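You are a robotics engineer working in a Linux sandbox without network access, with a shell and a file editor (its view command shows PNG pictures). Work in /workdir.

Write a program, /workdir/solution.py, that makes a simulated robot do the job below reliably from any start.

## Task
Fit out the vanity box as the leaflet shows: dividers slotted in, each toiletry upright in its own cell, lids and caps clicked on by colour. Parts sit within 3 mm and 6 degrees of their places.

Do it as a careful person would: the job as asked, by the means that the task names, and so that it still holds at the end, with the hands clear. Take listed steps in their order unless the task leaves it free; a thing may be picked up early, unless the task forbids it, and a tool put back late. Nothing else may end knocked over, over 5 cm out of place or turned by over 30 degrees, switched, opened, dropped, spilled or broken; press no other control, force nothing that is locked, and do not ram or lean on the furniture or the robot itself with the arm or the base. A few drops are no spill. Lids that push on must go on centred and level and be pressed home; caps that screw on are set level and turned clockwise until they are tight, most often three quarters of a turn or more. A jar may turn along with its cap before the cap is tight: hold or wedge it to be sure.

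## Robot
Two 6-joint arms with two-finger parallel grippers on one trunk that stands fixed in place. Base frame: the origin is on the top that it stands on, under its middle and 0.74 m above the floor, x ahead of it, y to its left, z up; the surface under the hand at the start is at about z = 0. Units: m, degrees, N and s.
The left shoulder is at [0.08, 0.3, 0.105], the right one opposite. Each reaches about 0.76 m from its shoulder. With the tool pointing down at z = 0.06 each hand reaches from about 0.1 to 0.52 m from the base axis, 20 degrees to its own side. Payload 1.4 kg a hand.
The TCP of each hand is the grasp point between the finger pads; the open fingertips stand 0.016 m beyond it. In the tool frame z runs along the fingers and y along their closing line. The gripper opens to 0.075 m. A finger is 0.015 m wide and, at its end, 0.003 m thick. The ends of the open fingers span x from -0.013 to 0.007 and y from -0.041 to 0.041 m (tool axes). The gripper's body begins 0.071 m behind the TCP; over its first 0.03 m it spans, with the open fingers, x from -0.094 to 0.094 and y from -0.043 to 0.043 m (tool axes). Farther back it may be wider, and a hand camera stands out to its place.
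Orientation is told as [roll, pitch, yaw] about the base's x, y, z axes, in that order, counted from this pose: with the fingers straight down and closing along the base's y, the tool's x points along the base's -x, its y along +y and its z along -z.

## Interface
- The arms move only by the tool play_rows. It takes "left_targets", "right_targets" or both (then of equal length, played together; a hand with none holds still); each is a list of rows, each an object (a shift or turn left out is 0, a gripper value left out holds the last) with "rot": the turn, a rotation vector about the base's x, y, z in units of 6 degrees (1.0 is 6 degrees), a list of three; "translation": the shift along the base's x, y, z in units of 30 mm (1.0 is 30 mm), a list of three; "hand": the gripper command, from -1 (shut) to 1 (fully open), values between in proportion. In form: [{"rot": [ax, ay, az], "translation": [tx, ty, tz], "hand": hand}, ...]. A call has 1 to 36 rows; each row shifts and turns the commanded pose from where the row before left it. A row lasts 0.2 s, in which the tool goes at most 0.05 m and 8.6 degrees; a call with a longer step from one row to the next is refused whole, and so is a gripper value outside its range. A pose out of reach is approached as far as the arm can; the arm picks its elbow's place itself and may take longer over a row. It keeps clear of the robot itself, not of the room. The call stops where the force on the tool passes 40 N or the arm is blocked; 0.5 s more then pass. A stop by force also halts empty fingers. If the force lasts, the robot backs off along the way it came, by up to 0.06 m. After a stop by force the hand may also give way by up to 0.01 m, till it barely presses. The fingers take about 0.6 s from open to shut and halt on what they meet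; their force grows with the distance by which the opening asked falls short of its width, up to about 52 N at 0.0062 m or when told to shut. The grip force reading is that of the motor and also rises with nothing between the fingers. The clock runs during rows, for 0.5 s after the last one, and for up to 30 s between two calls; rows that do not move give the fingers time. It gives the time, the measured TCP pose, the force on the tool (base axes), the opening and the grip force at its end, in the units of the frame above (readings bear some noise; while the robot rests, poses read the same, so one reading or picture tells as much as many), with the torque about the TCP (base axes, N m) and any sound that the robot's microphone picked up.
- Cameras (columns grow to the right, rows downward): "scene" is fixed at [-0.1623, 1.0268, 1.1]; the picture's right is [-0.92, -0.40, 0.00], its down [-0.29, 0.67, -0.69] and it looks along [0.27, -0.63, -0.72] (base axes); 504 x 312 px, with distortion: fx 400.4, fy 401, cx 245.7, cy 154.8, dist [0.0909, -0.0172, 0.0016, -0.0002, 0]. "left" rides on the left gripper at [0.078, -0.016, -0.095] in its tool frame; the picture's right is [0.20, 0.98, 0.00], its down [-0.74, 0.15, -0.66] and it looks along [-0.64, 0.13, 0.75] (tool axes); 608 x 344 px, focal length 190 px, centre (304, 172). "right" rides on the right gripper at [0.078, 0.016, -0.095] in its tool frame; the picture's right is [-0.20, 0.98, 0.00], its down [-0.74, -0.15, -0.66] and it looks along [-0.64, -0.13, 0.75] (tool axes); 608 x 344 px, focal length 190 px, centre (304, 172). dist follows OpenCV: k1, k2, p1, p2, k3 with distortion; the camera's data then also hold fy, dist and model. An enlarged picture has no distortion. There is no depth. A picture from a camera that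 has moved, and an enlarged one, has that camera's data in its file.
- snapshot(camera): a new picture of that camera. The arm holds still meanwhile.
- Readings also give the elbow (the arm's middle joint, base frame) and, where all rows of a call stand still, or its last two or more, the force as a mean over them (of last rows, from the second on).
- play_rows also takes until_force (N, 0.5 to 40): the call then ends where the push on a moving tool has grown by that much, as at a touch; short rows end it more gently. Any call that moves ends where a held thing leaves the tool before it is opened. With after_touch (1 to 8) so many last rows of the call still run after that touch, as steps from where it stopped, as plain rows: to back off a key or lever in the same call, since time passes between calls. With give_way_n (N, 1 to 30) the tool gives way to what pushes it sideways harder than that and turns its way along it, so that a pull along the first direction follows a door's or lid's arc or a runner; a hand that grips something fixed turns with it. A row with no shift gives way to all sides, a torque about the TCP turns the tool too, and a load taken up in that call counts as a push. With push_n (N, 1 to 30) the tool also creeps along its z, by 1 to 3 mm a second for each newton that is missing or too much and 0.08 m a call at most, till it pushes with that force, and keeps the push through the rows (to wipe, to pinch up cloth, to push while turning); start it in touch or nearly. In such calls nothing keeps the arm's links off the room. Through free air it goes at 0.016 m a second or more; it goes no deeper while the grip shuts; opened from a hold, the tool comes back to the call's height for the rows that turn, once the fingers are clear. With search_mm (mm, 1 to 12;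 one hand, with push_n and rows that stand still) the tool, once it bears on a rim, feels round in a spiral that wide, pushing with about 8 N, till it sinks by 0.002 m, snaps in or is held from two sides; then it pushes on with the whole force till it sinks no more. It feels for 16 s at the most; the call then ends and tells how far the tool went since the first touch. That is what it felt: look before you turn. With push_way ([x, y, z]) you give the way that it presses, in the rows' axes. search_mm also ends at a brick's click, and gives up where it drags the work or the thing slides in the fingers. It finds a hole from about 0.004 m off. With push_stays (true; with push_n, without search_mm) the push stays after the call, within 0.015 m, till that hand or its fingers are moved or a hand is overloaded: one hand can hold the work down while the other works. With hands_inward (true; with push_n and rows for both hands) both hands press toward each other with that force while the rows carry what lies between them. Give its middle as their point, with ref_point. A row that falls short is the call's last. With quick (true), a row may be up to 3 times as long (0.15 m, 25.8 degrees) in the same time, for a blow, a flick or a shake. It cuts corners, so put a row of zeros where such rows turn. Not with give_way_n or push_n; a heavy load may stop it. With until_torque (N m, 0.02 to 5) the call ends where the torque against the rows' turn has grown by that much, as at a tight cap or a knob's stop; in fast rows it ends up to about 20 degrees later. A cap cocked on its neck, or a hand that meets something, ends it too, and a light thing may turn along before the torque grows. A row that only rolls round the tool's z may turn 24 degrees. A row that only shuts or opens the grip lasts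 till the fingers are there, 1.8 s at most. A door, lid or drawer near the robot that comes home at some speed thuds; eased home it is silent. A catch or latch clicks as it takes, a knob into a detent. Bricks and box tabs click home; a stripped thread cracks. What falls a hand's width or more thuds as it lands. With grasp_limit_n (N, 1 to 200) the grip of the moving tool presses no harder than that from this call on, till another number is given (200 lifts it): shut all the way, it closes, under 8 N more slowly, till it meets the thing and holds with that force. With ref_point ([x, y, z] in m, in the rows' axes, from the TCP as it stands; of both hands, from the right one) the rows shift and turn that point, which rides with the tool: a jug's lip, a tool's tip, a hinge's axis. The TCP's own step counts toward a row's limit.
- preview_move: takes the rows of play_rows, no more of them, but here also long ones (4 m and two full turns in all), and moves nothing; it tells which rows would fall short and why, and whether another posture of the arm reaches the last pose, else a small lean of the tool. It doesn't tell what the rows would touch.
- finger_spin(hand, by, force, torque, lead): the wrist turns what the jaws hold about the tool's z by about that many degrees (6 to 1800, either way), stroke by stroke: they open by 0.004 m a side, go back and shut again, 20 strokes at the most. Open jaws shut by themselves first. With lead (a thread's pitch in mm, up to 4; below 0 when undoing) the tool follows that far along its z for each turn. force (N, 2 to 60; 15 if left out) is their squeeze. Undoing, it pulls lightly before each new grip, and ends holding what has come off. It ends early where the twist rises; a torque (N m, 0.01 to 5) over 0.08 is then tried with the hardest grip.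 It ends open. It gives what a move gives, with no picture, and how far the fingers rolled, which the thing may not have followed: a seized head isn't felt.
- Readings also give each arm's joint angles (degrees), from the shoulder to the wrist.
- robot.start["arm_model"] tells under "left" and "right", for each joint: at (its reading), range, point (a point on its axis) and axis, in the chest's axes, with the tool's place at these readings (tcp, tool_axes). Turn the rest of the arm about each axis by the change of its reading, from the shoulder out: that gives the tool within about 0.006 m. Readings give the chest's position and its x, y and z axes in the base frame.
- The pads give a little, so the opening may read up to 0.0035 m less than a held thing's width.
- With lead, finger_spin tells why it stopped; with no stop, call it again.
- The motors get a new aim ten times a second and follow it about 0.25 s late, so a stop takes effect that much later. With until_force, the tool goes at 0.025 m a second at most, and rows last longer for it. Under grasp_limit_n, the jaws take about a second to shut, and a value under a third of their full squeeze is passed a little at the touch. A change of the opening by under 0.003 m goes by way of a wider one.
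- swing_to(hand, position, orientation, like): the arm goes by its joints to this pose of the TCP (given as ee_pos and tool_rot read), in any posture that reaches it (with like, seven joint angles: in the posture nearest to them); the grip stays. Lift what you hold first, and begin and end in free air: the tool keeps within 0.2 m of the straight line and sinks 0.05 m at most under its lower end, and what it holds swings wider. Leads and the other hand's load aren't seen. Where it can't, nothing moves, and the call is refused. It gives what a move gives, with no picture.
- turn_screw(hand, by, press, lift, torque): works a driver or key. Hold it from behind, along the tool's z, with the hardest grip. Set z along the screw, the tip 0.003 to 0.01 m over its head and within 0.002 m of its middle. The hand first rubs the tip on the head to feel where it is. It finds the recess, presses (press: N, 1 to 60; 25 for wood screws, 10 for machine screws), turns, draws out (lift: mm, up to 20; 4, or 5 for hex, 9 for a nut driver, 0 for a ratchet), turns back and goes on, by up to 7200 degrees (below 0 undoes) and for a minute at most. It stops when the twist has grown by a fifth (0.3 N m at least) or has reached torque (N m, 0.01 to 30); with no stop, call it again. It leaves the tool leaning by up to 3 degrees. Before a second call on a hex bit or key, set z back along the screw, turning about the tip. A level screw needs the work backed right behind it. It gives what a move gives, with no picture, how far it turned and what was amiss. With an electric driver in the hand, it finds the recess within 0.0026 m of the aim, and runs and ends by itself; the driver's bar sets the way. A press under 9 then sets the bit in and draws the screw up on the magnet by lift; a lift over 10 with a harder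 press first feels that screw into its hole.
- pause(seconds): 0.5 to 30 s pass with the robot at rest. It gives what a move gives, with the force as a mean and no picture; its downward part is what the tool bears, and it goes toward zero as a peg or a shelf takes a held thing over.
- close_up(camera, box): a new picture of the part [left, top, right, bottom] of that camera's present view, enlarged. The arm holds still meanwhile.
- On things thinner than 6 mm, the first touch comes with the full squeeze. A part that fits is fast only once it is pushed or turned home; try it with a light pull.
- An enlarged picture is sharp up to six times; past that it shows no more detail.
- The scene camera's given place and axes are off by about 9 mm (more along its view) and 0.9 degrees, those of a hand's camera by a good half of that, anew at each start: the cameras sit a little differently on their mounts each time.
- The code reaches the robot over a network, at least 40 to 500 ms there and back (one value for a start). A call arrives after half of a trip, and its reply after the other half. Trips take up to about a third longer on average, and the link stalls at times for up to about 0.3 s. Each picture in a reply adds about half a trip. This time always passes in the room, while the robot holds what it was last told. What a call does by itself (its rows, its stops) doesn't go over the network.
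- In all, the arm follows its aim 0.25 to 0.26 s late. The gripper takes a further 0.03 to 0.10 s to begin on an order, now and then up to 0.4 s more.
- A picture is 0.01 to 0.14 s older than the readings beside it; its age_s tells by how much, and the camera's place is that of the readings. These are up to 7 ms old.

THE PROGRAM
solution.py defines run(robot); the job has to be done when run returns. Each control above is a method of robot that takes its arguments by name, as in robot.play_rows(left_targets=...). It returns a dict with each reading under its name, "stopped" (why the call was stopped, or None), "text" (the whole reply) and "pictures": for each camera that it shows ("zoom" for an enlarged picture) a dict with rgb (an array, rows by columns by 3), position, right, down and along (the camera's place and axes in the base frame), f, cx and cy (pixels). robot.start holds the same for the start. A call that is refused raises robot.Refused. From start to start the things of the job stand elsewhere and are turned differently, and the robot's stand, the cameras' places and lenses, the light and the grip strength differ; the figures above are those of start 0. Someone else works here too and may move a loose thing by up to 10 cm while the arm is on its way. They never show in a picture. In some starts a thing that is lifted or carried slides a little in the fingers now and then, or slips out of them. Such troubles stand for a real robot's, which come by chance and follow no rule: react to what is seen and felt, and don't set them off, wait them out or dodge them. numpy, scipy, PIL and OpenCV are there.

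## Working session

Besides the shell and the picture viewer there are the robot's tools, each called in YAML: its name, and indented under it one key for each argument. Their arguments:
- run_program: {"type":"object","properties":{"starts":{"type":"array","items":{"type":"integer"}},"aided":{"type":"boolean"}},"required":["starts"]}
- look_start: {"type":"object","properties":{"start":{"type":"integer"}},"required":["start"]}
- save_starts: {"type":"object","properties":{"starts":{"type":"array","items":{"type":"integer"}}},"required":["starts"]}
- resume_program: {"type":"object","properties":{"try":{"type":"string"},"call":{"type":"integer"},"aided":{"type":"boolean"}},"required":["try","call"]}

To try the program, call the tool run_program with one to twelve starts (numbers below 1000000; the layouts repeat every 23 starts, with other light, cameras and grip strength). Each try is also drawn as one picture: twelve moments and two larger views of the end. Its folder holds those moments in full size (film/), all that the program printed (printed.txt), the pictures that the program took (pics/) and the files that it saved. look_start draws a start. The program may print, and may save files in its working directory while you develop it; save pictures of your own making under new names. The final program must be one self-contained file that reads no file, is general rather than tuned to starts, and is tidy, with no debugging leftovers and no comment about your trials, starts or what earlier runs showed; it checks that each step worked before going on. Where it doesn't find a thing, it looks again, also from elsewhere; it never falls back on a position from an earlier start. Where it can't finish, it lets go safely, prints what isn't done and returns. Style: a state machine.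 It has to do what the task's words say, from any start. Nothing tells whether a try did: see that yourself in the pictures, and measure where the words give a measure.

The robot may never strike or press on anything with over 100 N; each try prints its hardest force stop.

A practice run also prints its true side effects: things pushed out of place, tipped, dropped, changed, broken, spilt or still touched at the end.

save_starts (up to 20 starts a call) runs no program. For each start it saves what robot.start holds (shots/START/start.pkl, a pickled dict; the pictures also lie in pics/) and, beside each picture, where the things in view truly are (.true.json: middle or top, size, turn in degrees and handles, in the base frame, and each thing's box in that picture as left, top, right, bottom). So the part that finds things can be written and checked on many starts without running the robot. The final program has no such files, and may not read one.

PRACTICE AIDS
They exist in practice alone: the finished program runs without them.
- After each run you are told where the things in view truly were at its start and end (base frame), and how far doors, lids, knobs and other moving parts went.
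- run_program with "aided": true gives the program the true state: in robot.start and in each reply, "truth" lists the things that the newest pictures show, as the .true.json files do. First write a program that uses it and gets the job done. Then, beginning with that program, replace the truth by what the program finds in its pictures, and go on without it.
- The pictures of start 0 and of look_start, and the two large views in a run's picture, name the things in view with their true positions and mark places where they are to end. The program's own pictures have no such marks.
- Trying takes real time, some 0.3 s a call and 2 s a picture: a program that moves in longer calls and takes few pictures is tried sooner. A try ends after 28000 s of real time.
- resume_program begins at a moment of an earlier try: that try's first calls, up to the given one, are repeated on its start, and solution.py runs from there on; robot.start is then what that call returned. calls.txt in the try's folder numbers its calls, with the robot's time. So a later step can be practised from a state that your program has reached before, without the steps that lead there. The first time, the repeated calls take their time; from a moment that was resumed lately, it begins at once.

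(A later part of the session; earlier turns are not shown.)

```bash
cd /workdir && cat src/m_rig.py && sed -n 1,250p src/n_job.py
```

```text
# ---------------------------------------------------------------- the two arms in the room

TIPS = np.array([(0, -20, 12), (0, 20, 12), (0, 0, -15)]) * MM


def around(thing, margin):
    """Points that frame a thing with some room to spare."""
    return np.vstack([thing.corners + margin * way for way in np.r_[np.eye(3), -np.eye(3)]])


class Rig:
    """Moves the arms clear of each other and of the room, and takes the pictures.

    An arm's lane is the space in which it is about to go down and up; the other arm does not stop there.
    """

    def __init__(self, link, room, rng):
        self.link, self.arms, self.room, self.rng = link, link.arms, room, rng
        self.lanes = {arm: [] for arm in self.arms}

    def other(self, arm):
        return self.arms[1 - self.arms.index(arm)]

    def other_body(self, arm, margin=0.0):
        other = self.other(arm)
        return other.body(other.posture, other.width, margin)

    def obstacles(self, arm):
        return self.room.obstacles(arm.held) + self.other_body(arm, 15 * MM)

    def go(self, arm, q, opening=None):
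        """Goes to a posture, by another way if the robot will not take the first."""
        width = arm.width if opening is None else max(arm.width, opening)
        for detour in range(4):
            try:
                return arm.follow(*plan_path(arm, q, self.obstacles(arm), width, self.rng, detour), opening=opening)
            except OutOfBounds:
                if detour == 3:
                    raise

    def park(self, arm):
        self.lanes[arm] = []
        room = np.minimum(room_for(arm, RESTS, self.room.obstacles() + self.lanes[self.other(arm)], arm.width), WANTED_GAP)
        away = np.abs(RESTS - arm.posture).max(1)
        k = np.argmax(room + MM * (away < 6 * DEG))
        if away[k] > 6 * DEG:
            self.go(arm, RESTS[k])

    def go_somewhere(self, arm, choose):
        """Goes to a posture that choose gives, asking for another while there is no way to it."""
        for tries_left in range(3, -1, -1):
            choice = choose()
            try:
                self.go(arm, choice[0])
                return choice
            except Trouble:
                if not tries_left:
                    raise

    def viewpoint(self, arm, points, **wishes):
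        obstacles = self.obstacles(arm) + self.lanes[self.other(arm)]
        return viewpoint(arm, points, obstacles, self.room.things() + self.other_body(arm), self.rng, **wishes)

    def face(self, points, arm=None, **wishes):
        """Brings a camera to where it sees the points: that of the given arm, or else the one that can see them better."""
        if arm is None:
            arm = min(self.arms, key=lambda each: self.viewpoint(each, points, **wishes)[1])
            self.park(self.other(arm))
        self.go_somewhere(arm, lambda: self.viewpoint(arm, points, **wishes))
        return arm

    def scan(self, arm, cells, need, count):
        """Wide pictures of the cells that most need to be seen; need shrinks as they are."""
        arm.open_to(4 * MM)
        for _ in range(count):
            hiders = self.room.things() + self.other_body(arm)
            _, shown = self.go_somewhere(arm, lambda: lookout(arm, cells, need, self.obstacles(arm), hiders, self.rng))
            need *= 1 - 0.7 * shown
            yield arm.look()

    def hover(self, arm, hand, height, width):
        """Goes to the lowest place with room to spare, at least so high over a pose of the hand."""
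        postures = rise(arm, arm.posture_for(hand), height + 0.06, EZ if arm.held else way_out(hand))
        self.lanes[arm] = [thing for q in postures[::4] for thing in arm.body(q, width, 15 * MM)]
        self.park(self.other(arm))
        postures = postures[min(int(np.ceil(height / 0.01)), len(postures) - 1):]
        room = np.minimum(room_for(arm, postures, self.obstacles(arm), width), 12 * MM)
        if room.max() < 0:
            raise Trouble("there is no room for the hand")
        self.go(arm, postures[room.argmax()], None if arm.held else width)

    def descend(self, arm, hand, down_to=0.0, insist=True):
        """Comes straight down toward a pose of the hand, aiming so far short of it; tells how far above that aim it ends.

        Friction may halt the arm early, so it insists once where that is near.
        """
        way = EZ if arm.held else way_out(hand)
        aim = shifted(hand, down_to * way)
        q = arm.posture_for(aim)
        if arm.room(q) < -1.5 * DEG:
            raise OutOfBounds("a pose is out of reach")
        arm.follow(rise(arm, q, (arm.hand - aim)[:3, 3] @ way - 2 * MM, way)[::-1], 0.3)
        short = (arm.hand - aim)[:3, 3] @ way
        return self.descend(arm, hand, down_to, False) if insist and 3 * MM < short < 12 * MM else short

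    def withdraw(self, arm, height):
        arm.follow(rise(arm, arm.posture, max(height, 0.01) + 0.005, EZ if arm.held else way_out(arm.hand)), 0.35)

    def back_off(self, arm, height):
        """Withdraws as far as the robot will."""
        for share in (1, 0.5, 0.2):
            with suppress(OutOfBounds):
                return self.withdraw(arm, share * height)

    def opening_for(self, arm, hand, width, *without):
        """How wide the fingers may open round a part at a pose of the hand."""
        others = self.room.obstacles(*without, *self.room.boards)
        openings = np.minimum(width + 2 * np.r_[PLAY, 4 * MM, 6 * MM, 9 * MM], WIDEST)
        room = [min(hand_gap(arm, hand[None], each, others)[0], (each - width) / 2) for each in openings]
        return openings[np.argmax(room)]

    def watch_box(self, arm):
        """A picture of the box from where the hand is; the box and what is in it are put where they show from here."""
        shot = arm.look(self.room.box.corners)
        camera = shot.T
        if arm.held:
            shot.riders = shot.riders + [arm.held.at(inv(camera) @ arm.held.T)]
        if not self.room.register(shot, arm.held):
            raise BoxLost("the box is not where it was")
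        self.room.move_box(camera @ inv(shot.T) @ self.room.box.T, arm.held)
        shot.place()
        return shot

    def call_witness(self, arm, points, facing, elevation):
        """Brings the other hand's camera to where it sees some points from the side; None if it cannot get there."""
        witness = self.other(arm)
        if witness.width > 8 * MM:
            witness.open_to(4 * MM)
        try:
            return self.face(points, witness, distance=0.23, elevation=elevation, facing=facing)
        except Trouble:
            return None

    def testimony(self, witness, points=None):
        """A witness's picture, placed by how the box shows in it and enlarged round any points; none if the box does not."""
        shot = witness and witness.look(self.room.box.corners)
        if not shot or not self.room.register(shot):
            return []
        if points is not None:
            camera, shot = shot.T, witness.look(points)
            shot.T = camera
        return [shot]

    def watch_held(self, arm, shots, error, beside=None):
        """Finds how the held part sits in the fingers: at first up to so many mm off from where it was thought to, then farther.

        beside maps other things that are to be found along with it to the firmness of their poses.
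        """
        part, others, tried = arm.held, {**(beside or {}), **dict.fromkeys(shots[1:], REGISTERED)}, []
        before = {mover: mover.T for mover in [part, *others]}
        pad = apply(arm.hand, PAD * EZ)
        for error, swing in ((error, 0), (8, 0), (16, 0), (10, -20), (10, 20)):
            for mover, T in before.items():
                mover.T = T
            part.T = turned(part.T, swing * DEG * arm.hand[:3, 1], pad)
            lever = np.eye(6)
            lever[:3, 3:] = np.cross(np.eye(3), pad - part.T[:3, 3]).T
            firm = lever.T @ firmness((error, 0.4, error), (0.7, 2 * error, 0.7), arm.hand) @ lever
            fit = Fit(shots, self.room.things(), {part: firm, **others}, (), stages_for(shots[0], part, error))
            say("held", [f"{fit.share[p]:.2f}/{fit.length[p]:.0f}" for p in fit.share], (twist_to(arm.hold, inv(arm.hand) @ part.T) * U6).round(1))  # dev
            tried.append((min(fit.share.values()) - 0.04 * bool(tried), {mover: mover.T for mover in before}))
            if tried[-1][0] > 0.55:
                break
        share, poses = max([(0.3, before)] + tried, key=lambda each: each[0])
        for mover, T in poses.items():
            mover.T = T
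        if poses is before:
            raise Trouble("the part does not show in the fingers")
        arm.hold = inv(arm.hand) @ part.T


# ---------------------------------------------------------------- the job, as a state machine

ATTEMPTS, TROUBLES = 10, 30
DEPTH = (RIM - FLOOR) * MM


class Job:
    """Each state is a method that does one step, checks it, and returns the next state."""

    def __init__(self, robot):
        self.rng, self.refusal = np.random.default_rng(0), robot.Refused
        self.room = Room(self.rng)
        self.rig = Rig(Link(robot), self.room, self.rng)
        self.arms, self.calibration = self.rig.arms, Calibration(self.rig.arms, self.room)
        self.shots, self.surveys, self.troubles, self.interrupted = [], 0, 0, None
        self.part, self.seen, self.leg, self.witness, self.snaps, self.retries = None, None, None, None, 0, 0

    def run(self, state):
        while state:
            try:
                checkpoint(self, state)  # dev
                state = state()
            except (Trouble, self.refusal) as trouble:
                print(f"{state.__name__}, {self.part.name if self.part else 'the table'}: {trouble}")
                say("TROUBLE", trouble)  # dev
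                self.troubles += 1
                self.room.box_lost |= isinstance(trouble, BoxLost)
                self.interrupted = self.interrupted if state in (self.recover, self.seek_box) else state
                state = self.recover if self.troubles < TROUBLES + 8 else self.give_up

    # -- getting to know the arms and the table

    def wake(self):
        for arm in self.arms:
            arm.swing_up()
            self.rig.park(arm)
        return self.calibrate

    def calibrate(self):
        """Each arm looks at the box from several postures, which tells its errors."""
        box = self.room.box
        middle = np.array([(0.33 + x, 0.03 + y, 0) for x in (-0.12, 0.12) for y in (-0.25, 0, 0.25)])
        rim = np.array([(x, y, RIM * MM) for x in (-0.1, 0, 0.1) for y in (-0.09, 0, 0.09)])
        for arm in self.arms:
            shots, been = [], []
            while len(self.calibration.sightings[arm]) < 6:
                if len(shots) == 14:
                    raise Trouble("the box does not show")
                points = middle if box.T is None else apply(box.T, rim)
                shots.append(self.rig.face(points, arm, distance=0.27 if shots else 0.38, unlike=been).look())
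                been.append(arm.posture)
                arm.white = table_colour(shots)
                shots[-1].balance(arm.white)
                self.calibration.add_fingers(shots[-1])
                self.calibration.add_box(shots[-1])
            self.shots += shots
            self.rig.park(arm)
        self.room.bound(self.room.back, min(self.room.right, box.T[1, 3] - 0.52))
        return self.survey

    def table_cells(self):
        y = self.room.box.T[1, 3]
        return np.array([(x, y + aside, 0.02) for x in np.arange(0, 0.7, 0.035) for aside in np.arange(-0.6, 0.62, 0.035)
                         if x < 0.5 or abs(aside) > 0.18])

    def survey(self):
        """Looks over the table, again and from elsewhere for as long as something is missing."""
        room, cells = self.room, self.table_cells()
        need = np.ones(len(cells)) if not self.surveys else self.rng.uniform(0.5, 1, len(cells))
        self.surveys += 1
        for arm in self.arms:
            self.rig.park(self.rig.other(arm))
            for shot in self.rig.scan(arm, cells, need, 4 if self.surveys > 1 else 6):
                self.calibration.add_box(shot)
                self.shots = self.shots[-47:] + [shot]
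        for shot in self.shots:
            shot.place()
            shot.balance(shot.arm.white)
        if room.leaflet.T is None:
            room.top = table_top((-0.2, -1.1), (1.0, 1.1))
            room.find_walls(self.shots)
            room.find_leaflet(self.shots)
        if any(board.T is None for board in room.boards):
            room.find_boards(self.shots)
        if any(thing.T is None for thing in [room.leaflet] + room.boards):
            return self.survey if self.surveys < 8 else self.give_up
        room.find_dividers(self.shots)
        for part in sorted(room.parts, key=lambda part: (part.kind == "cover", part.paint == "white", -part.reach)):
            if part.T is None:
                room.find_part(part, self.shots, *room.table)
        say("survey", [p.name for p in room.parts if p.T is None])  # dev
        if any(part.T is None for part in room.parts) and self.surveys < 3:
            return self.survey
        room.unsure = False
        return self.orient

    def orient(self):
        """Tells the box's front from its back."""
        for k in range(4):
            if self.room.find_front(self.shots):
                self.shots = []
                return self.choose
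            T = self.room.box.T @ flat_pose(0, 0, k * np.pi)
            wall = apply(T, np.array([(x, -96, z) for x in (-60, 0, 60) for z in (12, 40)]) * MM)
            if T[0, 1] > -0.5:
                self.shots.append(self.rig.face(wall, elevation=40, facing=[-T[:3, 1]]).look(wall))
        raise Trouble("the box's front does not show")

    # -- one part after the other

    def choose(self):
        """The first part in the leaflet's order that is not in its place."""
        self.part, self.leg, self.snaps, self.retries = None, None, self.rig.link.snaps, 0
        for part in self.room.parts:
            if not part.placed and self.worth_trying(part) and (not part.host or part.host.placed):
                self.part = part
                part.attempts += 1
                return self.seek if part.T is None or part.lost else self.approach
        return self.finish

    def worth_trying(self, part):
        return part.attempts < ATTEMPTS and self.troubles < TROUBLES

    @property
    def snapped(self):
        return self.part.host and self.rig.link.snaps > self.snaps

    def approach(self):
        """Plans a carry, goes over the part and looks whether it lies as the plan takes it to."""
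        part, room, as_planned = self.part, self.room, False
        for _ in range(4):
            if not part.top_known and not room.stands_upright(part):
                return self.read_print
            if as_planned:
                return self.grasp
            leg = self.leg = plan_leg(part, room, self.arms)
            if not leg:
                return self.seek
            hand = leg.start @ leg.grip
            say(part.name, leg.arm.side, "final" * leg.final, np.round(leg.note, 1), "lean", round(np.arctan2(leg.grip[0, 2] + leg.grip[1, 2], -leg.grip[2, 2]) / DEG), (leg.grip[:3, 3] / MM).round())  # dev
            self.rig.hover(leg.arm, hand, max(0.045, part.corners[:, 2].max() - hand[2, 3] + 0.035), WIDEST)
            if not self.sight(leg.arm, leg.start):
                return self.seek
            say("off plan", (twist_to(leg.start, self.seen) * U6).round(1))  # dev
            as_planned = norm(part.centre - part.at(leg.start).centre) < 8 * MM and norm(twist_to(leg.start, part.T)[3:]) < 6 * DEG
        if not as_planned:
            raise Trouble("its pose is unclear")
        return self.grasp

    def sight(self, arm, like):
        """Finds the part from where an arm's camera is; tells whether it shows."""
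        T = self.room.recognise(self.part, arm.look(around(self.part, 15 * MM)))
        if T is not None:
            self.part.T = self.seen = nearest_turn(self.part, T, like)
            self.room.ground(self.part)
        return T is not None

    def read_print(self):
        """Looks at the printed sides of a carton or tub that is not standing, to tell its top from its foot."""
        part, been = self.part, []
        while not part.top_known and len(been) < 4:
            sides = unit([side + 0.4 * EZ for side in (part.T[:3, 1], -part.T[:3, 1]) if side[2] > -0.5])
            arm = self.rig.face(part.corners, distance=0.17, facing=sides, unlike=been)
            been.append(arm.posture)
            if not self.sight(arm, part.T):
                return self.seek
        part.top_known, part.attempts = True, part.attempts - 0.5
        return self.choose

    def grasp(self):
        """Brings the fingers round the part, shuts them and lifts it."""
        part, leg, arm = self.part, self.leg, self.leg.arm
        hand = self.seen @ leg.grip
        opening = self.rig.opening_for(arm, part.T @ leg.grip, leg.width, part, part.host)
        arm.open_to(opening)
        if opening - leg.width < 11 * MM:
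            entry = part.at(self.seen).corners[:, 2].max() - hand[2, 3] + 0.02
            self.rig.descend(arm, hand, entry)
            arm.settle(shifted(hand, entry * way_out(hand)), TIPS, 1.2 * MM, 3)
        if self.rig.descend(arm, hand, 3 * MM) > 6 * MM:
            raise Trouble("the fingers do not get round it")
        arm.settle(hand, TIPS, (0.7 if part.kind == "cover" else 1.0 if part.kind == "divider" else 1.5) * MM, 4)
        say("grasp miss", (twist_to(hand, arm.hand) * U6).round(1), "opening", round(opening / MM))  # dev
        if norm((arm.hand - hand)[:3, 3]) > 5 * MM:
            raise Trouble("the fingers do not get round it")
        arm.open_to(0, grasp_limit_n=25 if part.kind == "carton" else 200)
        say("width", round((arm.width - leg.width) / MM, 1))  # dev
        if not -4.5 * MM < arm.width - leg.width < 3 * MM or arm.width < MM:
            raise Trouble("the grip is amiss")
        arm.held, arm.hold = part, centred(inv(leg.grip), inv(arm.hand) @ self.seen)
        self.rig.withdraw(arm, self.room.lift_for(part, part.T))
        return self.carry

    def carry(self):
        """Takes the part over the end of its leg."""
        part, leg, arm = self.part, self.leg, self.leg.arm
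        self.rig.hover(arm, leg.end @ inv(arm.hold), self.room.lift_for(part, leg.end) + 3 * MM, arm.width)
        self.witness = None
        if not leg.final:
            return self.set_down
        return {"divider": self.slot_in, "cover": self.put_on}.get(part.kind, self.stand_in)

    def set_down(self):
        """Leaves the part on the table, to be taken anew."""
        part, arm = self.part, self.leg.arm
        self.rig.watch_held(arm, [arm.look(around(part, 8 * MM))], 6)
        hand = self.leg.end @ inv(arm.hold)
        self.rig.descend(arm, hand, 8 * MM)
        for depth in np.arange(-4, 13, 3) * MM:
            if self.rig.descend(arm, hand, -depth, False) > 3 * MM:
                break
        say("set down", round(depth / MM), (twist_to(hand, arm.hand) * U6).round(1))  # dev
        self.let_go()
        self.room.ground(part)
        part.attempts -= 0.5
        return self.choose

    def let_go(self):
        part, arm = self.part, self.leg.arm
        arm.relax()
        arm.held = None
        arm.open_to(self.rig.opening_for(arm, arm.hand, self.leg.width, part, part.host))
        self.rig.withdraw(arm, max(0.04, part.corners[:, 2].max() - arm.hand[2, 3] + 0.03))

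    def target(self):
        """The hand's pose with the held part in its place."""
        return nearest_turn(self.part, self.room.goal(self.part), self.part.T) @ inv(self.leg.arm.hold)

    def measure(self, error, points=None, beside=None):
        """Finds, with both cameras, how the held part stands to the box, if it has shifted by up to so many mm."""
        part, arm = self.part, self.leg.arm
        own = self.rig.watch_box(arm)
        self.rig.watch_held(arm, [own if points is None else arm.look(points)] + self.rig.testimony(self.witness, points), error, beside)
        if hand_gap(arm, self.target()[None], arm.width + PLAY, self.room.obstacles(part, part.host))[0] < 0:
            raise Trouble("as it is held, there is no room for the fingers")

    def line_up(self, above, points, tolerance, tries=6):
        """Brings the held part so far above its place, with some of its points true to a tolerance."""
        arm, hand = self.leg.arm, self.target()
        if arm.hand[2, 3] > hand[2, 3] + above + 6 * MM:
            self.rig.descend(arm, hand, above + MM)
        arm.settle(shifted(hand, above * EZ), apply(arm.hold, points), tolerance, tries)
        say("line up", round(above / MM), (twist_to(shifted(hand, above * EZ) @ arm.hold, self.part.T) * U6).round(1))  # dev

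    def stand_in(self):
        """Lowers a bottle, tin, tub, carton or pot into its cell."""
        part, arm, rig = self.part, self.leg.arm, self.rig
        foot = 0.02 * np.array([EX, -EX]) * (not part.round)
```

```bash
cd /workdir && sed -n 250,470p src/n_job.py; cat src/f_kinematics.py
```

```text
        foot = 0.02 * np.array([EX, -EX]) * (not part.round)
        axis = np.vstack([foot, 0.6 * part.size * EZ])
        points = np.vstack([part.corners, part.at(self.room.goal(part)).corners + 0.02 * EZ])
        self.witness = rig.call_witness(arm, points, [arm.hand[:3, 1], -arm.hand[:3, 1]], 45)
        self.measure(6, around(part, 10 * MM))
        self.line_up(DEPTH + 3 * MM, axis, 1.2 * MM)
        for above in (DEPTH - 12 * MM, 4 * MM):
            if rig.descend(arm, self.target(), above) > 5 * MM:
                raise Trouble("it does not go into its cell")
        rig.watch_box(arm)
        self.line_up(0.7 * MM, axis, 0.65 * MM, 9)
        return self.release

    def slot_in(self):
        """Lowers a divider level into its slots, while the other hand's camera watches both its ends."""
        part, arm, rig = self.part, self.leg.arm, self.rig
        ends = np.array([EX, -EX]) * part.size[0] / 2
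        points = np.vstack([part.corners, part.at(self.room.goal(part)).corners + DEPTH * EZ])
        self.witness = rig.call_witness(arm, points, [part.T[:3, 1], -part.T[:3, 1]], 40)
        for error, above in ((6, 5 * MM), (1.5, 1.5 * MM)):
            self.measure(error)
            self.line_up(DEPTH + above, ends, 0.7 * MM)
        self.line_up(DEPTH - 2.5 * MM, ends, 0.8 * MM, 4)
        hand = self.target()
        for above in (DEPTH - 12 * MM, 12 * MM, -2 * MM):
            rig.descend(arm, hand, above, above > 0)
            if above < 0:
                arm.press(hand, PAD * EZ, 6)
            rig.watch_held(arm, rig.testimony(self.witness) or [rig.watch_box(arm)], 3)
            heights = apply(part.T, ends)[:, 2] - self.room.goal(part)[2, 3]
            say("lowered", round(above / MM), (heights / MM).round(1), (twist_to(hand, arm.hand) * U6).round(1))  # dev
            if heights.max() > max(above, 0) + 6 * MM:
                raise Trouble("it sticks in its slots")
        return self.release

    def put_on(self):
        """Sets a cap or lid centred and level over its neck and presses it until it snaps."""
        part, host, arm, rig = self.part, self.part.host, self.leg.arm, self.rig
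        rim = np.r_[np.eye(3)[:2], -np.eye(3)[:2]] * 0.02
        neck = host.size[2] - part.home[2, 3]
        points = np.vstack([around(part, 6 * MM), apply(host.T, host.shape.corners[host.shape.corners[:, 2] > 0.6 * host.size[2]])])
        self.witness = rig.call_witness(arm, points, [arm.hand[:3, 1], -arm.hand[:3, 1]], 35)
        self.measure(5, points, {host: STANDING})
        for _ in range(3):
            self.line_up(neck + 5 * MM, rim, 0.7 * MM)
            self.measure(1.5, points, {host: STANDING})
            say("host", (twist_to(nearest_turn(host, self.room.goal(host), host.T), host.T) * U6).round(1))  # dev
            self.line_up(neck + 1.5 * MM, rim, 0.55 * MM, 8)
            self.line_up(neck - 2.5 * MM, rim, 0.8 * MM, 3)
            hand = self.target()
            short = rig.descend(arm, hand, 0, False)
            say("seated", round(short / MM, 1), (twist_to(hand, arm.hand) * U6).round(1))  # dev
            if self.snapped or short < 0.55 * neck:
                self.press(hand, arm.hold[:3, 3], (5, 9, 13, 17))
                return self.release
        raise Trouble("it does not go over its neck")

    def press(self, hand, point, forces):
        """Bears down harder and harder until the cover snaps."""
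        for force in forces:
            if not self.snapped:
                self.leg.arm.press(hand, point, force)
                say("press", force, (twist_to(hand, self.leg.arm.hand) * U6).round(1), self.rig.link.reading[self.leg.arm.side + "_ft_force"], self.snapped)  # dev

    def push_home(self):
        """Presses with the shut fingers on a cover that sits on its neck but has not snapped."""
        part, arm = self.part, self.leg.arm
        arm.open_to(0)
        tip = FINGERTIP[apply(arm.hand, FINGERTIP)[:, 2].argmin()]
        hand = shifted(arm.hand, apply(part.T, part.size[2] * EZ) - apply(arm.hand, tip))
        arm.settle(shifted(hand, 5 * MM * EZ), np.array([tip, 0 * tip]), MM)
        self.press(hand, tip, (3, 10, 17, 24))
        self.rig.withdraw(arm, 0.04)
        return self.check if self.snapped else self.choose

    def release(self):
        self.let_go()
        return self.check

    def check(self):
        """Looks whether the part is in its place. A cover that has snapped on is one with its host from here on."""
        if self.snapped:
            self.part.placed, self.part = True, self.part.host
            self.part.wear_cover()
            grips_of.cache_clear()
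        part, arm, room = self.part, self.leg.arm, self.room
        part.placed = False
        arm.open_to(min(WIDEST, arm.width + 0.03))
        self.rig.watch_box(arm)
        points = around(part, 6 * MM)
        shown = room.inspect(part, [arm.look(points)] + self.rig.testimony(self.witness, points))
        say("check", shown and room.is_home(part, 2 * MM), (twist_to(nearest_turn(part, room.goal(part), part.T), part.T) * U6).round(1), true_error(self, part))  # dev
        if part.host:
            return self.push_home if shown and room.is_home(part, 4 * MM) else self.choose
        part.placed = shown and room.is_home(part, min(1.4 + 0.25 * (part.attempts + 2 * bool(part.cover and part.cover.placed)), 2.7) * MM)
        if part.placed and part.kind == "divider":
            part.T = nearest_turn(part, room.goal(part), part.T)
        return self.choose

    def seek(self):
        """Looks for a part that is not where it was thought to be: close by at first, then all over the table."""
        part, room = self.part, self.room
        last = None if part.T is None else part.centre[:2]
        if last is not None and not part.lost:
            part.missed_at.append(part.centre)
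        part.T, part.lost, room.unsure, shots, been = None, False, True, [], []
        cells = self.table_cells()
        need = np.ones(len(cells))
        for radius in (0.14, 0.22, None, None)[2 * (last is None):]:
            if radius:
                points = np.array([(*(last + radius * np.array(way)), 0.02) for way in itertools.product((-0.7, 0, 0.7), repeat=2)])
                for _ in range(3):
                    shots.append(self.rig.face(points, distance=0.18 + radius, elevation=60, unlike=been).look())
                    been.append(shots[-1].arm.posture)
                area = np.maximum(last - radius, room.table[0]), np.minimum(last + radius, room.table[1])
            else:
                for arm in self.arms:
                    self.rig.park(self.rig.other(arm))
                    shots += self.rig.scan(arm, cells, need, 5)
                area = room.table
            room.find_part(part, shots, *area, RIM)
            if part.T is not None:
                break
        room.unsure = False
        if part.T is None:
            part.attempts += 2
        return self.choose

    def seek_box(self):
        """Finds the box anew, with the camera of a free hand."""
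        room, been = self.room, []
        rim = np.array([(x, y, RIM * MM) for x in (-0.17, 0, 0.17) for y in (-0.17, 0, 0.17)])
        for _ in range(4):
            for arm in self.arms:
                if not arm.held:
                    shot = self.rig.face(apply(room.box.T, rim), arm, distance=0.36, unlike=been).look()
                    been.append(arm.posture)
                    if room.find_box(shot, *(each.held for each in self.arms)):
                        return self.resume
        raise Trouble("the box does not show")

    def recover(self):
        """After any trouble: backs off with what is still held, or else with open fingers."""
        for arm in self.arms:
            arm.relax()
        if self.leg:
            part, leg, arm = self.part, self.leg, self.leg.arm
            if arm.held and self.snapped:
                return self.release
            part.shunned.append((arm, (leg.end if arm.held else leg.start) @ leg.grip))
            if arm.held:
                arm.open_to(0)
                if arm.width < max(MM, leg.width - 6 * MM):
                    arm.held, part.lost = None, True
            if arm.held:
                self.rig.back_off(arm, self.room.lift_for(part, part.T))
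            elif arm.hand[2, 3] < 0.13:
                arm.open_to(min(WIDEST, max(arm.width, leg.width + 2 * PLAY)))
                self.rig.back_off(arm, 0.05)
        return self.seek_box if self.room.box_lost else self.resume

    def resume(self):
        """Picks the job up again after a trouble."""
        self.retries += 1
        if not self.part:
            return self.interrupted
        if self.leg and self.leg.arm.held:
            return self.replan
        if self.snapped or self.interrupted in (self.release, self.check) and self.retries < 5:
            return self.check
        return self.choose

    def replan(self):
        """Goes on with the part as it is held: to its place twice more, then by way of a new grip, or else back."""
        part = self.part
        part.attempts += 1
        leg = plan_leg(part, self.room, self.arms, self.worth_trying(part) and (self.retries < 3 or part.kind == "divider"))
        if leg:
            self.leg = leg
        else:
            self.leg.end, self.leg.final = self.seen, False
        return self.carry

    def finish(self):
        for arm in self.arms:
            self.rig.park(arm)
        return self.report

    def give_up(self):
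        """Lowers whatever is held until it meets something, and lets it go."""
        for arm in self.arms:
            with suppress(Trouble, self.refusal):
                if arm.held:
                    self.rig.descend(arm, arm.hand, 4 * MM - arm.held.corners[:, 2].min(), False)
            with suppress(Trouble, self.refusal):
                arm.held = None
                arm.relax()
                arm.open_to(WIDEST)
                self.rig.withdraw(arm, 0.08)
        return self.report

    def report(self):
        missing = [part.name for part in self.room.parts if not part.placed]
        print("Not done: " + ", ".join(missing) if missing else "The vanity box is fitted out.")


def centred(planned, found):
    """How a part sits in the fingers once they have squared it: as planned across the pads, as found along them."""
    twist = twist_to(planned, found)
    pad = apply(inv(planned), PAD * EZ)
    T = turned(planned, twist[4] * EY, PAD * EZ)
    return shifted(T, (apply(found, pad) - PAD * EZ) * [1, 0, 1])


def run(robot):
    job = Job(robot)
    job.run(job.wake)
# ---------------------------------------------------------------- the arms' kinematics (radians)

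UPPER_ARM, FOREARM, ELBOW_KINK, WRIST_LINK = 0.264, 0.2522, 13.76 * DEG, 0.074
TCP_FROM_WRIST = np.array([0.044, 0.0, 0.1653])
JOINT_LOW = np.array([-148, -88, 2, -88, 2, -118]) * DEG
JOINT_HIGH = np.array([173, 118, 175, 88, 178, 118]) * DEG
DOWN = np.diag([-1.0, 1.0, -1.0])


def shoulder_axis(side):
    return np.array([0.06, 0.3 * SIDES[side], 0.105])


def chain(side, q):
    """For joint angles (..., 6): a point on each joint's axis, the axes, and the tool's pose."""
    s, q = SIDES[side], np.asarray(q, float)
    base = spin(2, -s * q[..., 0])
    upper, fore = base @ spin(1, q[..., 1]), base @ spin(1, q[..., 1] + q[..., 2] - ELBOW_KINK)
    link = base @ spin(1, q[..., 1:4].sum(-1))
    R = link @ spin(0, -s * (q[..., 4] - np.pi / 2)) @ spin(2, -s * q[..., 5])
    root = shoulder_axis(side) + 0 * base[..., 0]
    shoulder = root + 0.02 * base[..., 0]
    elbow = shoulder + UPPER_ARM * upper[..., 2]
    knuckle = elbow + FOREARM * fore[..., 2]
    wrist = knuckle + WRIST_LINK * link[..., 2]
    T = pose(wrist + R @ TCP_FROM_WRIST, R)
    axes = [-s * base[..., 2], base[..., 1], base[..., 1], base[..., 1], -s * link[..., 0], -s * R[..., 2]]
    return np.stack([root, shoulder, elbow, knuckle, wrist, wrist], -2), np.stack(axes, -2), T


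def forward(side, q):
    return chain(side, q)[2]


def inverse(side, T):
    """Joint angles for tool poses (..., 4, 4); NaN where the arm is too short."""
    s, R = SIDES[side], T[..., :3, :3]
    wrist = T[..., :3, 3] - R @ TCP_FROM_WRIST - shoulder_axis(side)
    bearing = np.arctan2(wrist[..., 1], wrist[..., 0])
    local = spin(2, -bearing) @ R
    pitch = np.arctan2(local[..., 0, 2], local[..., 2, 2]) % (2 * np.pi)
    roll = -np.arcsin(np.clip(local[..., 1, 2], -1, 1))
    rest = spin(0, -roll) @ spin(1, -pitch) @ local
    u = np.hypot(wrist[..., 0], wrist[..., 1]) - 0.02 - WRIST_LINK * np.sin(pitch)
    v = wrist[..., 2] - WRIST_LINK * np.cos(pitch)
    cos = (u * u + v * v - UPPER_ARM ** 2 - FOREARM ** 2) / (2 * UPPER_ARM * FOREARM)
    bend = np.arccos(np.where(np.abs(cos) <= 1, cos, np.nan))
    lift = np.arctan2(u, v) - np.arctan2(FOREARM * np.sin(bend), UPPER_ARM + FOREARM * np.cos(bend))
    return np.stack([-s * bearing, lift, bend + ELBOW_KINK, pitch - lift - bend - ELBOW_KINK,
                     np.pi / 2 - s * roll, -s * np.arctan2(rest[..., 1, 0], rest[..., 0, 0])], -1)


def joint_room(q):
    """How far the joints are from their ends, the elbow from straight and the wrist from the first axis.

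    It is an angle, below zero where there is no such posture.
    """
    bend = q[..., 2] - ELBOW_KINK
    out = UPPER_ARM * np.sin(q[..., 1]) + FOREARM * np.sin(q[..., 1] + bend) + WRIST_LINK * np.sin(q[..., 1:4].sum(-1))
    ends = np.minimum(q - JOINT_LOW, JOINT_HIGH - q).min(-1)
    return np.nan_to_num(np.min([ends, bend - 20 * DEG, (out - 0.03) / 0.25], 0), nan=-1.0)


def jacobian(side, q):
    """The tool's twist for a turn of each joint."""
    points, axes, T = chain(side, q)
    return np.c_[np.cross(axes, T[:3, 3] - points), axes].T


def weight_torques(side, q):
    """Roughly what the arm's own weight asks of each joint, in N m."""
    points, axes, T = chain(side, q)
    masses = [(1, 1.5, (points[..., 1, :] + points[..., 2, :]) / 2), (2, 1.0, (points[..., 2, :] + points[..., 3, :]) / 2),
              (3, 0.8, points[..., 4, :]), (5, 0.75, T[..., :3, 3] + T[..., :3, :3] @ [-0.04, 0, -0.09])]
    torque = np.zeros(np.shape(q))
    for last, mass, at in masses:
        lever = np.cross(at[..., None, :] - points, -9.81 * mass * EZ)
        torque[..., :last + 1] += np.sum(lever * axes, -1)[..., :last + 1]
    return torque


def tool_pose(p, yaw, tilt=0.0, roll=0.0):
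    """The tool pointing down, leant by tilt toward the heading yaw; its camera is on the side it leans away from."""
    return pose(p, rot(yaw * EZ) @ rot(-tilt * EY) @ rot(roll * EX) @ DOWN)




LINK_RADII = np.array([42] + [36] * 5 + [42, 36] + [30] * 4 + [38, 36, 34, 34]) * MM


def link_balls(side, q):
    """Centres (..., 16, 3) of balls of LINK_RADII that cover the arm from the shoulder to the wrist."""
    points, axes, _ = chain(side, q)
    shoulder, elbow, knuckle, wrist = (points[..., k, :] for k in (1, 2, 3, 4))
    bend = elbow + 0.06 * unit(np.cross(knuckle - elbow, axes[..., 2, :]))
    outward = SIDES[side] * axes[..., 4, :]
    balls = [shoulder + (elbow - shoulder) * k / 6 for k in range(7)] + [bend + (knuckle - bend) * k / 5 for k in range(6)]
    return np.stack(balls + [wrist, wrist + 0.04 * outward, wrist + 0.07 * outward], -2)
```

```bash
cd /workdir && cat src/g_arm.py; cat dev/data.py dev/z8.py dev/z6.py
```

```text
# ---------------------------------------------------------------- the arms

class Trouble(Exception):
    """A step did not go as planned."""


class OutOfBounds(Trouble):
    """The robot would not make a move in full, so it was not begun."""


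class BoxLost(Trouble):
    """The box does not show where it was."""


class Link:
    """The connection to the robot: its arms, its latest readings, the covers heard to snap on, and the pose each hand was last told."""

    def __init__(self, robot):
        self.robot, self.reading, self.snaps = robot, dict(robot.start), 0
        self.aims = {side: self.measured(side) for side in SIDES}
        self.arms = [Arm(self, side) for side in SIDES]

    def measured(self, side):
        R = Rotation.from_euler("xyz", self.reading[side + "_tool_rot"], degrees=True).as_matrix()
        return pose(self.reading[side + "_ee_pos"], R @ DOWN)

    def call(self, control, **arguments):
        reply = getattr(self.robot, control)(**arguments)
        self.reading.update(reply)
        heard = str(reply.get("heard"))
        self.snaps += ("snap" in heard or "click" in heard) - ("pop" in heard)
        for arm in self.arms:
            if reply["stopped"] or "now the measured one" in reply["text"] or arm.side + " hand out of reach" in reply["text"]:
                self.aims[arm.side], arm.drift = self.measured(arm.side), np.zeros(6)
        return reply

    def play(self, side, rows, aim, **options):
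        """Plays rows that end at an aim, and returns why the robot stopped (None if it did not)."""
        before, self.aims[side] = self.aims[side], aim
        try:
            return self.call("play_rows", **{side + "_targets": rows}, **options)["stopped"]
        except self.robot.Refused:
            self.aims[side] = before
            raise


def in_steps(poses):
    """The poses, with more between those that are too far apart for one row."""
    steps = [poses[0]]
    for start, end in zip(poses, poses[1:]):
        twist = twist_to(start, end)
        count = int(max(norm(twist[:3]) / 0.048, norm(twist[3:]) / (8.3 * DEG))) + 1
        steps += [nudged(start, twist * k / count) for k in range(1, count + 1)]
    return np.array(steps)


def rows_for(poses):
    return [{"translation": (step[:3] / 0.03).tolist(), "rot": (step[3:] / (6 * DEG)).tolist()}
            for step in twist_to(poses[:-1], poses[1:])]


def camera_pose(picture):
    axes = np.array([picture["right"], picture["down"], picture["along"]]).T
    return pose(picture["position"], Rotation.from_matrix(axes).as_matrix())


# How far a joint trails its aim: unloaded, and for each N m that it bears.
FRICTION = np.array([0.24, 0.22, 0.19, 0.52, 0.42, 0.36]) * DEG
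LOAD_FRICTION = np.array([0, 0.07, 0.07, 0.07, 0.3, 0]) * DEG
PRESLIDE = 0.1 * DEG
STIFFNESS = np.array([80, 80, 80, 10, 10, 10])  # N m for each radian that a joint is held off its aim
LEVEL = np.array([1, 1, 0.4])  # in placing things, height matters less than the rest
SUBSETS = np.array(list(itertools.product((0.0, 1.0), repeat=6)))

# What calibration finds for an arm: the joints' offsets, their give per N m, and the twists of its foot and camera.
OFFSET, GIVE, FOOT, MOUNT = (slice(k, k + 6) for k in range(0, 24, 6))
USUAL_ERRORS = np.r_[np.zeros(6), np.array([0, 0.05, 0.2, 0.3, 1, 0]) * DEG, np.zeros(12)]
ERROR_SPREAD = np.r_[[2.5 * DEG] * 6, np.array([0.01, 0.06, 0.12, 0.3, 0.7, 0.01]) * DEG,
                     [6 * MM] * 3, 0.8 * DEG, 0.8 * DEG, 0.01 * DEG, [5 * MM] * 3, [0.5 * DEG] * 3]


class Arm:
    """One arm. Postures are true joint angles; the motors' readings differ from them by the calibrated errors."""

    def __init__(self, link, side):
        self.link, self.side = link, side
        picture = link.reading["pictures"][side]
        self.given_mount = inv(link.measured(side)) @ camera_pose(picture)
        self.focal, self.centre = picture["f"], np.array([picture["cx"], picture["cy"]]) - 0.5
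        self.size = np.array(picture["rgb"].shape[1::-1])
        self.errors, self.white = USUAL_ERRORS.copy(), np.full(3, 140.0)
        self.held, self.hold, self.drift = None, None, np.zeros(6)

    # -- where it is

    def slack(self, motors, errors):
        return errors[OFFSET] + errors[GIVE] * weight_torques(self.side, motors)

    def foot(self, errors):
        stand = pose(shoulder_axis(self.side))
        return nudged(stand, errors[FOOT]) @ inv(stand)

    def camera_for(self, motors, errors):
        hand = self.foot(errors) @ forward(self.side, motors + self.slack(motors, errors))
        return hand @ nudged(self.given_mount, errors[MOUNT])

    @property
    def base(self):
        return self.foot(self.errors)

    @property
    def mount(self):
        return nudged(self.given_mount, self.errors[MOUNT])

    @property
    def motors(self):
        return inverse(self.side, self.link.measured(self.side))

    @property
    def posture(self):
        return self.posture_at(self.motors)

    @property
    def hand(self):
        return self.hand_at(self.posture)

    @property
    def width(self):
        return self.link.reading[self.side + "_width"]

    def posture_at(self, motors):
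        return motors + self.slack(motors, self.errors)

    def hand_at(self, q):
        return self.base @ forward(self.side, q)

    def posture_for(self, T):
        return inverse(self.side, inv(self.base) @ T)

    def motors_for(self, q):
        return q - self.slack(q - self.slack(q, self.errors), self.errors)

    def room(self, q):
        return joint_room(self.motors_for(q))

    def limbs(self, q, margin=0.0):
        return Thing("arm", Balls(apply(self.base, link_balls(self.side, q)), LINK_RADII + margin), np.eye(4))

    def body(self, q, width, margin=0.0):
        """The arm as an obstacle."""
        centres, radii = hand_balls(self.side, round(width / MM))
        hand = Thing("hand", Balls(centres[radii > 0], radii[radii > 0] + margin), self.hand_at(q))
        return [self.limbs(q, margin), hand] + hand_things(self.side, hand.T, width)[:2]

    # -- moving

    def send(self, aims, opening=None, **options):
        """Plays the joints' aims, one a row; longer moves are first put to the robot, which may find them out of bounds."""
        poses = [nudged(T, -self.drift) for T in forward(self.side, np.clip(aims, JOINT_LOW, JOINT_HIGH))]
        poses = in_steps([self.link.aims[self.side]] + poses)
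        if len(poses) > 5:
            keys = np.unique(np.linspace(0, len(poses) - 1, 37).round().astype(int))
            verdict = self.link.robot.preview_move(**{self.side + "_targets": rows_for(poses[keys])})["text"]
            if "fall short" in verdict:
                say("preview", self.side, verdict[verdict.find("(row"):][:90], len(keys))  # dev
                raise OutOfBounds("the robot would not get there")
        for first in range(0, len(poses) - 1, 36):
            batch = poses[first:first + 37]
            self.play(rows_for(batch), batch[-1], opening, **options)
            if norm(twist_to(self.link.aims[self.side], batch[-1])[:3]) > 0.03:
                raise Trouble("the robot did not get there")

    def play(self, rows, aim, opening=None, **options):
        if opening is not None:
            rows[0]["hand"] = float(np.clip(2 * opening / WIDEST - 1, -1, 1))
        stopped = self.link.play(self.side, rows, aim, **options)
        if self.held:
            self.held.T = self.hand @ self.hold
        if stopped:
            raise Trouble(stopped)

    def friction(self, motors):
        return FRICTION + LOAD_FRICTION * np.abs(weight_torques(self.side, motors))

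    def give(self, motors, point, force):
        """How far the joints' aims must lie beyond them for a point in the tool's frame to bear down with so many N."""
        points, axes, T = chain(self.side, motors)
        return np.sum(np.cross(apply(T, point)[..., None, :] - points, -force * EZ) * axes, -1) / STIFFNESS

    def bearing(self, motors):
        """The aims at which the joints, without friction, would stay as they are under the load in the hand."""
        return motors + (self.give(motors, apply(self.hold, self.held.middle), -self.held.weight) if self.held else 0)

    @property
    def aims(self):
        aims = inverse(self.side, nudged(self.link.aims[self.side], self.drift))
        return self.motors if np.isnan(aims).any() else aims

    @property
    def lead(self):
        """How far each joint's aim is ahead of it."""
        return self.aims - self.bearing(self.motors)

    def draw(self, postures, **options):
        """Draws the joints through postures, one a row, with their aims ahead by as much as friction holds them back.

        The robot's aim drifts a little from what it is told; afterwards the joints' lag shows by how much.
        """
        path = np.vstack([self.motors, self.motors_for(np.array(postures))])
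        frictions = self.friction(path)
        leads = [np.clip(self.lead, -frictions[0], frictions[0])]
        for step, friction in zip(np.diff(path, axis=0), frictions[1:]):
            leads.append(np.sign(step) * friction + (leads[-1] - np.sign(step) * friction) * np.exp(-np.abs(step) / PRESLIDE))
        self.send(self.bearing(path[1:]) + leads[1:], **options)
        lead, friction, moved = leads[-1], frictions[-1], self.motors - path[0]
        slid = (np.abs(lead) > 0.8 * friction) & ((moved * np.sign(lead) > 1.5 * PRESLIDE) | (np.ptp(path, axis=0) > 2 * DEG))
        lag = np.where(slid, lead, np.clip(self.lead, -friction, friction))
        drift = twist_to(self.link.aims[self.side], forward(self.side, self.bearing(self.motors) + lag))
        self.drift = drift / max(1, norm(drift[:3]) / (14 * MM), norm(drift[3:]) / (3.5 * DEG))
        if len(postures) > 1: LINES.append(f"      drift {self.side[0]} {(drift * U6).round(1)} {self.held.name if self.held else ''} z{np.sign(forward(self.side, path[-1])[2, 3] - forward(self.side, path[max(0, len(path) - 4)])[2, 3])} q3 {self.motors[2] / DEG:.0f}")  # dev
        if norm(forward(self.side, self.motors)[:3, 3] - forward(self.side, path[-1])[:3, 3]) > 22 * MM:
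            raise Trouble("something holds the hand back")

    def paced(self, postures, speeds):
        """One posture a row along a path; speeds are the shares of full speed between its postures."""
        postures = np.array(postures)
        steps = twist_to(forward(self.side, postures[:-1]), forward(self.side, postures[1:]))
        rows = np.max([norm(steps[:, :3]) / 0.04, norm(steps[:, 3:]) / (6.5 * DEG),
                       np.abs(np.diff(postures, axis=0)).max(1) / (8 * DEG)], 0) / speeds
        marks = np.r_[0, np.cumsum(rows + 1e-9)]
        pace = np.r_[0.4, 0.75, np.ones(max(0, int(np.ceil(marks[-1] - 2.2)))), 0.7, 0.35] if marks[-1] > 1 else np.ones(1)
        times = np.cumsum(pace) / pace.sum() * marks[-1]
        return np.array([np.interp(times, marks, joint) for joint in postures.T]).T

    def follow(self, postures, speeds=1.0, **options):
        """Goes along a path that begins where the arm is."""
        rows = self.paced([self.posture, *postures], speeds)
        self.draw([*rows, rows[-1]], **options)

    def line_to(self, T):
        """Postures along the straight line to a pose."""
        start = self.hand
        twist = twist_to(start, T)
        count = int(max(norm(twist[:3]) / (8 * MM), norm(twist[3:]) / (3 * DEG))) + 1
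        postures = self.posture_for(np.array([nudged(start, twist * k / count) for k in range(1, count + 1)]))
        if self.room(postures).min() < -0.5 * DEG:
            raise Trouble("a pose is out of reach")
        return postures

    def glide(self, T, speed=0.4, **options):
        """Moves straight to a pose."""
        self.follow(self.line_to(T), speed, **options)

    def miss(self, T, points):
        """How far the worst of some points, given in the tool's frame, is from where the pose T would put it."""
        return norm((apply(self.hand, points) - apply(T, points)) * LEVEL).max()

    def nudge(self, T, points):
        """A step toward a pose close by. A joint that moves lands a little off, so only those move that are worth it."""
        arms = apply(self.hand, points) - self.hand[:3, 3]
        twists = np.kron(np.eye(2), self.base[:3, :3]) @ jacobian(self.side, self.posture)
        J = ((twists[:3].T[:, None] + np.cross(twists[3:].T[:, None], arms)) * LEVEL).reshape(6, -1).T
        wanted, options = ((apply(T, points) - apply(self.hand, points)) * LEVEL).ravel(), []
        friction, lead = self.friction(self.motors), self.lead
        for moving in SUBSETS:
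            A = J * moving
            step = np.linalg.solve(A.T @ A + len(points) * (0.3 * MM / DEG) ** 2 * np.eye(6), A.T @ wanted)
            scatter = moving * (0.03 * DEG + 0.12 * np.abs(np.sign(step) * friction - lead))
            options.append((np.sum((A @ step - wanted) ** 2) + np.sum((J * scatter) ** 2), step))
        return min(options, key=lambda each: each[0])[1]

    def settle(self, T, points, tolerance=0.8 * MM, tries=6):
        """Works the joints toward a pose nearby until the points are within the tolerance."""
        for _ in range(tries):
            if self.miss(T, points) < tolerance:
                return
            if self.miss(T, points) > 10 * MM:
                self.glide(T)
            else:
                self.draw([self.posture + self.nudge(T, points)])

    def press(self, T, point, force):
        """Keeps the hand at a pose while a point in the tool's frame bears down with so many N."""
        motors = self.motors_for(self.posture_for(T))
        give, friction = self.give(motors, point, force), self.friction(motors)
        self.send(np.linspace(self.aims, motors + give + np.clip(give, -friction, friction), 4)[1:])

    def relax(self):
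        """Stops pushing, wherever the hand is."""
        if (np.abs(self.lead) > 1.5 * self.friction(self.motors)).any():
            self.send(self.motors[None])

    def swing_up(self):
        """Lifts the hand a little by its joints, after which its aim is known."""
        T = forward(self.side, rise(self, self.motors, 0.02)[-1])
        angles = Rotation.from_matrix(T[:3, :3] @ DOWN).as_euler("xyz", degrees=True)
        self.link.call("swing_to", hand=self.side, position=T[:3, 3].tolist(), orientation=angles.tolist())
        self.link.aims[self.side], self.drift = T, np.zeros(6)

    def open_to(self, width, **options):
        self.play([{}], self.link.aims[self.side], width, **options)

    # -- seeing

    def look(self, points=None):
        """A picture from the hand's camera, enlarged round the points if there are any."""
        T, box = self.hand @ self.mount, None
        if points is not None:
            uv = np.clip(project(apply(inv(T), points), self.focal, self.centre), 0, self.size)
            half = min(0.5, max(0.1, ((np.ptp(uv, axis=0) / 2 + 12) / self.size).max())) * self.size
            middle = np.clip((uv.min(0) + uv.max(0)) / 2, half, self.size - half)
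            if half[0] < 0.45 * self.size[0]:
                box = [int(x) for x in np.r_[middle - half, middle + half]]
        if box:
            picture = self.link.call("close_up", camera=self.side, box=box)["pictures"]["zoom"]
        else:
            picture = self.link.call("snapshot", camera=self.side)["pictures"][self.side]
        return Shot(picture, self, None if points is None else norm(points.mean(0) - T[:3, 3]))


FINEST = 0.33 * MM


class Shot(View):
    """A view from a hand, with the readings at which it was taken; at the given distance it is no finer than is of use."""

    def __init__(self, picture, arm, distance=None):
        scale = np.clip(np.round(8 * distance / FINEST / picture["f"]) / 8, 0.25, 1) if distance else 1
        rgb = cv2.resize(picture["rgb"], None, fx=scale, fy=scale, interpolation=cv2.INTER_AREA)
        super().__init__(rgb, scale * picture["f"], scale * np.array([picture["cx"], picture["cy"]]) - 0.5, None, arm.white)
        self.arm, self.stance = arm, {each: (each.motors, each.width) for each in arm.link.arms}
        self.place()

    def place(self):
        """Works out where the camera and the robot were, by the present calibration."""
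        self.robot = []
        for arm, (motors, width) in self.stance.items():
            q = arm.posture_at(motors)
            if arm is self.arm:
                self.T, self.riders = arm.hand_at(q) @ arm.mount, hand_things(arm.side, inv(arm.mount), width)
            self.robot += [arm.limbs(q)] if arm is self.arm else arm.body(q, width)
from core import *
def survey(n):
    D=load(f'/workdir/runs/{"014" if n in (0,1,2,3,4,5,6,7,8,10,11) else "015"}_start{n}')
    link=Link(Replay(D));arms={a.side:a for a in link.arms};end=D['notes'][-1];V=[]
    for a,e,w in zip(arms.values(),end['errors'],end['white']): a.errors,a.white=e,w
    for k in D['notes'][:-1]:
        v=Shot(list(D['log'][k['call']][2]['pictures'].values())[0],arms[k['side']]);v.stance={arms[s]:x for s,x in k['stance'].items()};v.place();V.append(v)
    return V,end['box'],arms
def true_things(n,box):
    """Truth in the calibrated frame."""
    from mock import truth_pose
    T=truth(n);P=leaflet_parts();b=Thing('vanity box',box_shape());b.T=truth_pose(next(t for t in T if t['name']=='vanity box'),b)
    flip=abs(wrap(heading(box[:,0])-heading(b.T[:,0])))>np.pi/2
    M=box@pose(R=rot(EZ*np.pi*flip))@inv(b.T);b.T=M@b.T
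    for t in T:
        p=next((p for p in P if p.name==t['name'] and p.T is None),None)
        if p: p.T=M@truth_pose(t,p)
    return b,P,M
def room_of(n,V=None):
    D=pickle.load(open(f'/workdir/dev/room{n}.pkl','rb'));R=Room(np.random.default_rng(0));R.bound(D['back'],D['right'])
    for x,T in zip([R.box,R.leaflet]+R.boards+R.parts,D['T']): x.T=T
    return R
from z2 import *
from scipy.optimize import least_squares
S=[]
for side,w,line,om,k,why,sh in B:
    way=unit(line[1][:3,3]-line[0][:3,3])
    if k and 'meet' in why: S.append((side,shifted(line[k],-sh*way),om,1,w))
    elif k is None and w!='other': S.append((side,line[-1],om,0,w))
sg=np.array([SIDES[s[0]] for s in S]);T=np.array([s[1] for s in S]);edge=np.array([s[3] for s in S]);what=np.array([s[4] for s in S])
L=np.array([link_balls(s[0],inverse(s[0],s[1])) for s in S]);O=np.array([link_balls('left' if s[0]=='right' else 'right',s[2]) for s in S])
def hand_model(h):
    h=h.reshape(-1,4);C=np.r_[h[:NP],h[:NP]*[1,-1,1,1],h[NP:]];X=np.tile(C[:,:3],(len(S),1,1));X[:,-1,1]*=sg
    return np.einsum('nij,nkj->nki',T[:,:3,:3],X)+T[:,None,:3,3],C[:,3]
def dist(p,X,r,lr):
    Y=np.concatenate([X,L[:,9:]],1);R=np.r_[r,LINK_RADII[9:]+lr];v=lambda *a:np.array(a)
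    D=[segment_distance(Y,v(0,0,-0.1),v(0,0,p[0]))-p[1]-R,segment_distance(Y,v(p[2],0,0.05),v(p[3],0,0.5))-p[4]-R]
    for s in(-1,1): D+=[segment_distance(Y,v(.06+p[5],s*.3-p[6],p[7]),v(.06+p[5],s*.3+p[6],p[7]))-p[8]-R]
    D=[d.min(1) for d in D]
    D+=[(segment_distance(X,L[:,:1],L[:,6:7])-r).min(1)-p[9],(segment_distance(Y,O[:,:1],O[:,6:7])-R).min(1)-p[10]]
    D+=[np.min([(norm(Y-v(.06,s*.3,p[11]))-R).min(1)-p[12] for s in(-1,1)],0)]
    return np.array(D)
p0=np.array([20,55,20,-186,20,-6,47,52,55,54,54,100,60,0])*MM
c,r=hand_balls('left',75);keep=(r>0)|(np.arange(len(r))%13<2)
X0=np.array([apply(s[1],hand_balls(s[0],75)[0][keep]) for s in S])
def res(d): d=d.min(0)/MM;return np.where(edge,d,np.minimum(d,0))
def report(e,d):
    for w in('mast','other','own'): print(w,np.percentile(e[(what==w)&(edge==1)],[0,2,5,25,50,75,95,98,100]).round(1))
    print('free',np.percentile(e[edge==0],[0,2,5,25]).round(1),np.bincount(d.argmin(0)[edge==1]))
f=lambda p:dist(p,X0,r[keep],p[13]);o=least_squares(lambda p:res(f(p)),p0,loss='soft_l1',f_scale=2,x_scale=0.01);print((o.x/MM).round(1));report(res(f(o.x)),f(o.x))
NP=4;h0=np.array([(0,40,5,8),(-10,48,-25,15),(-20,52,-52,15),(-70,52,-60,15),(-40,0,-90,40),(-44,0,-140,35),(80,-18,-104,15)],float).ravel()*MM
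g=lambda x:dist(x[:14],*hand_model(x[14:]),x[13]);x0=np.r_[o.x,h0]
o=least_squares(lambda x:np.r_[res(g(x)),(x-x0)/0.01],x0,loss='soft_l1',f_scale=2,x_scale=0.01);print((o.x[:14]/MM).round(1),(o.x[14:]/MM).reshape(-1,4).round());report(res(g(o.x)),g(o.x))
from rp import *
import core
# survey shots of run 024, re-found
def survey24(n,run='024'):
    D=load(f'{run}_start{n}');c=min(k for k,v in D['states'].items() if pickle.loads(v)['state'] in('approach','seek','read_print'))
    job,state=start(f'{run}_start{n}',c,quiet=True);link=job.rig.link;V=[];keep=dict(link.reading)
    for i,(name,k,r,_) in enumerate(D['log'][:c]):
        if isinstance(r,str) or name=='preview_move': continue
        link.reading.update(r)
        if name=='snapshot': V.append(Shot(r['pictures'][k['camera']],job.arms[k['camera']=='right']))
    link.reading.update(keep)
    return job,V
def cands(room,part,shots):
    evidence=room.evidence(shots,part);T0=part.T;out=[]
    found=room.candidates(evidence,part,likely_places(evidence,part,*room.table,4),(0.0,BOARD_TOP*MM));seen=[]
    for merit,part.T,best in found:
        if merit>0 and all(norm(part.centre-s)>0.02 for s in seen):
            seen.append(part.centre)
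            fit=room.refine(part,[e.view for e in best[:5]],firmness((6,6,4),15));out.append((weigh(best,part,part.T[None])[0],fit.share[part],fit.length[part],part.centre))
    part.T=T0;return out
if __name__=='__main__':
  for n in map(int,sys.argv[1:]):
    job,V=survey24(n)
    for p in job.room.parts[4:]:
        if p.kind=='cover' or p.paint in('black','white'): print(n,p.name,p.centre[:2],' | '.join(f'{m:.2f} {s:.2f} {l:.0f} {c[:2]}' for m,s,l,c in cands(job.room,p,V)[:3]),flush=True)
```

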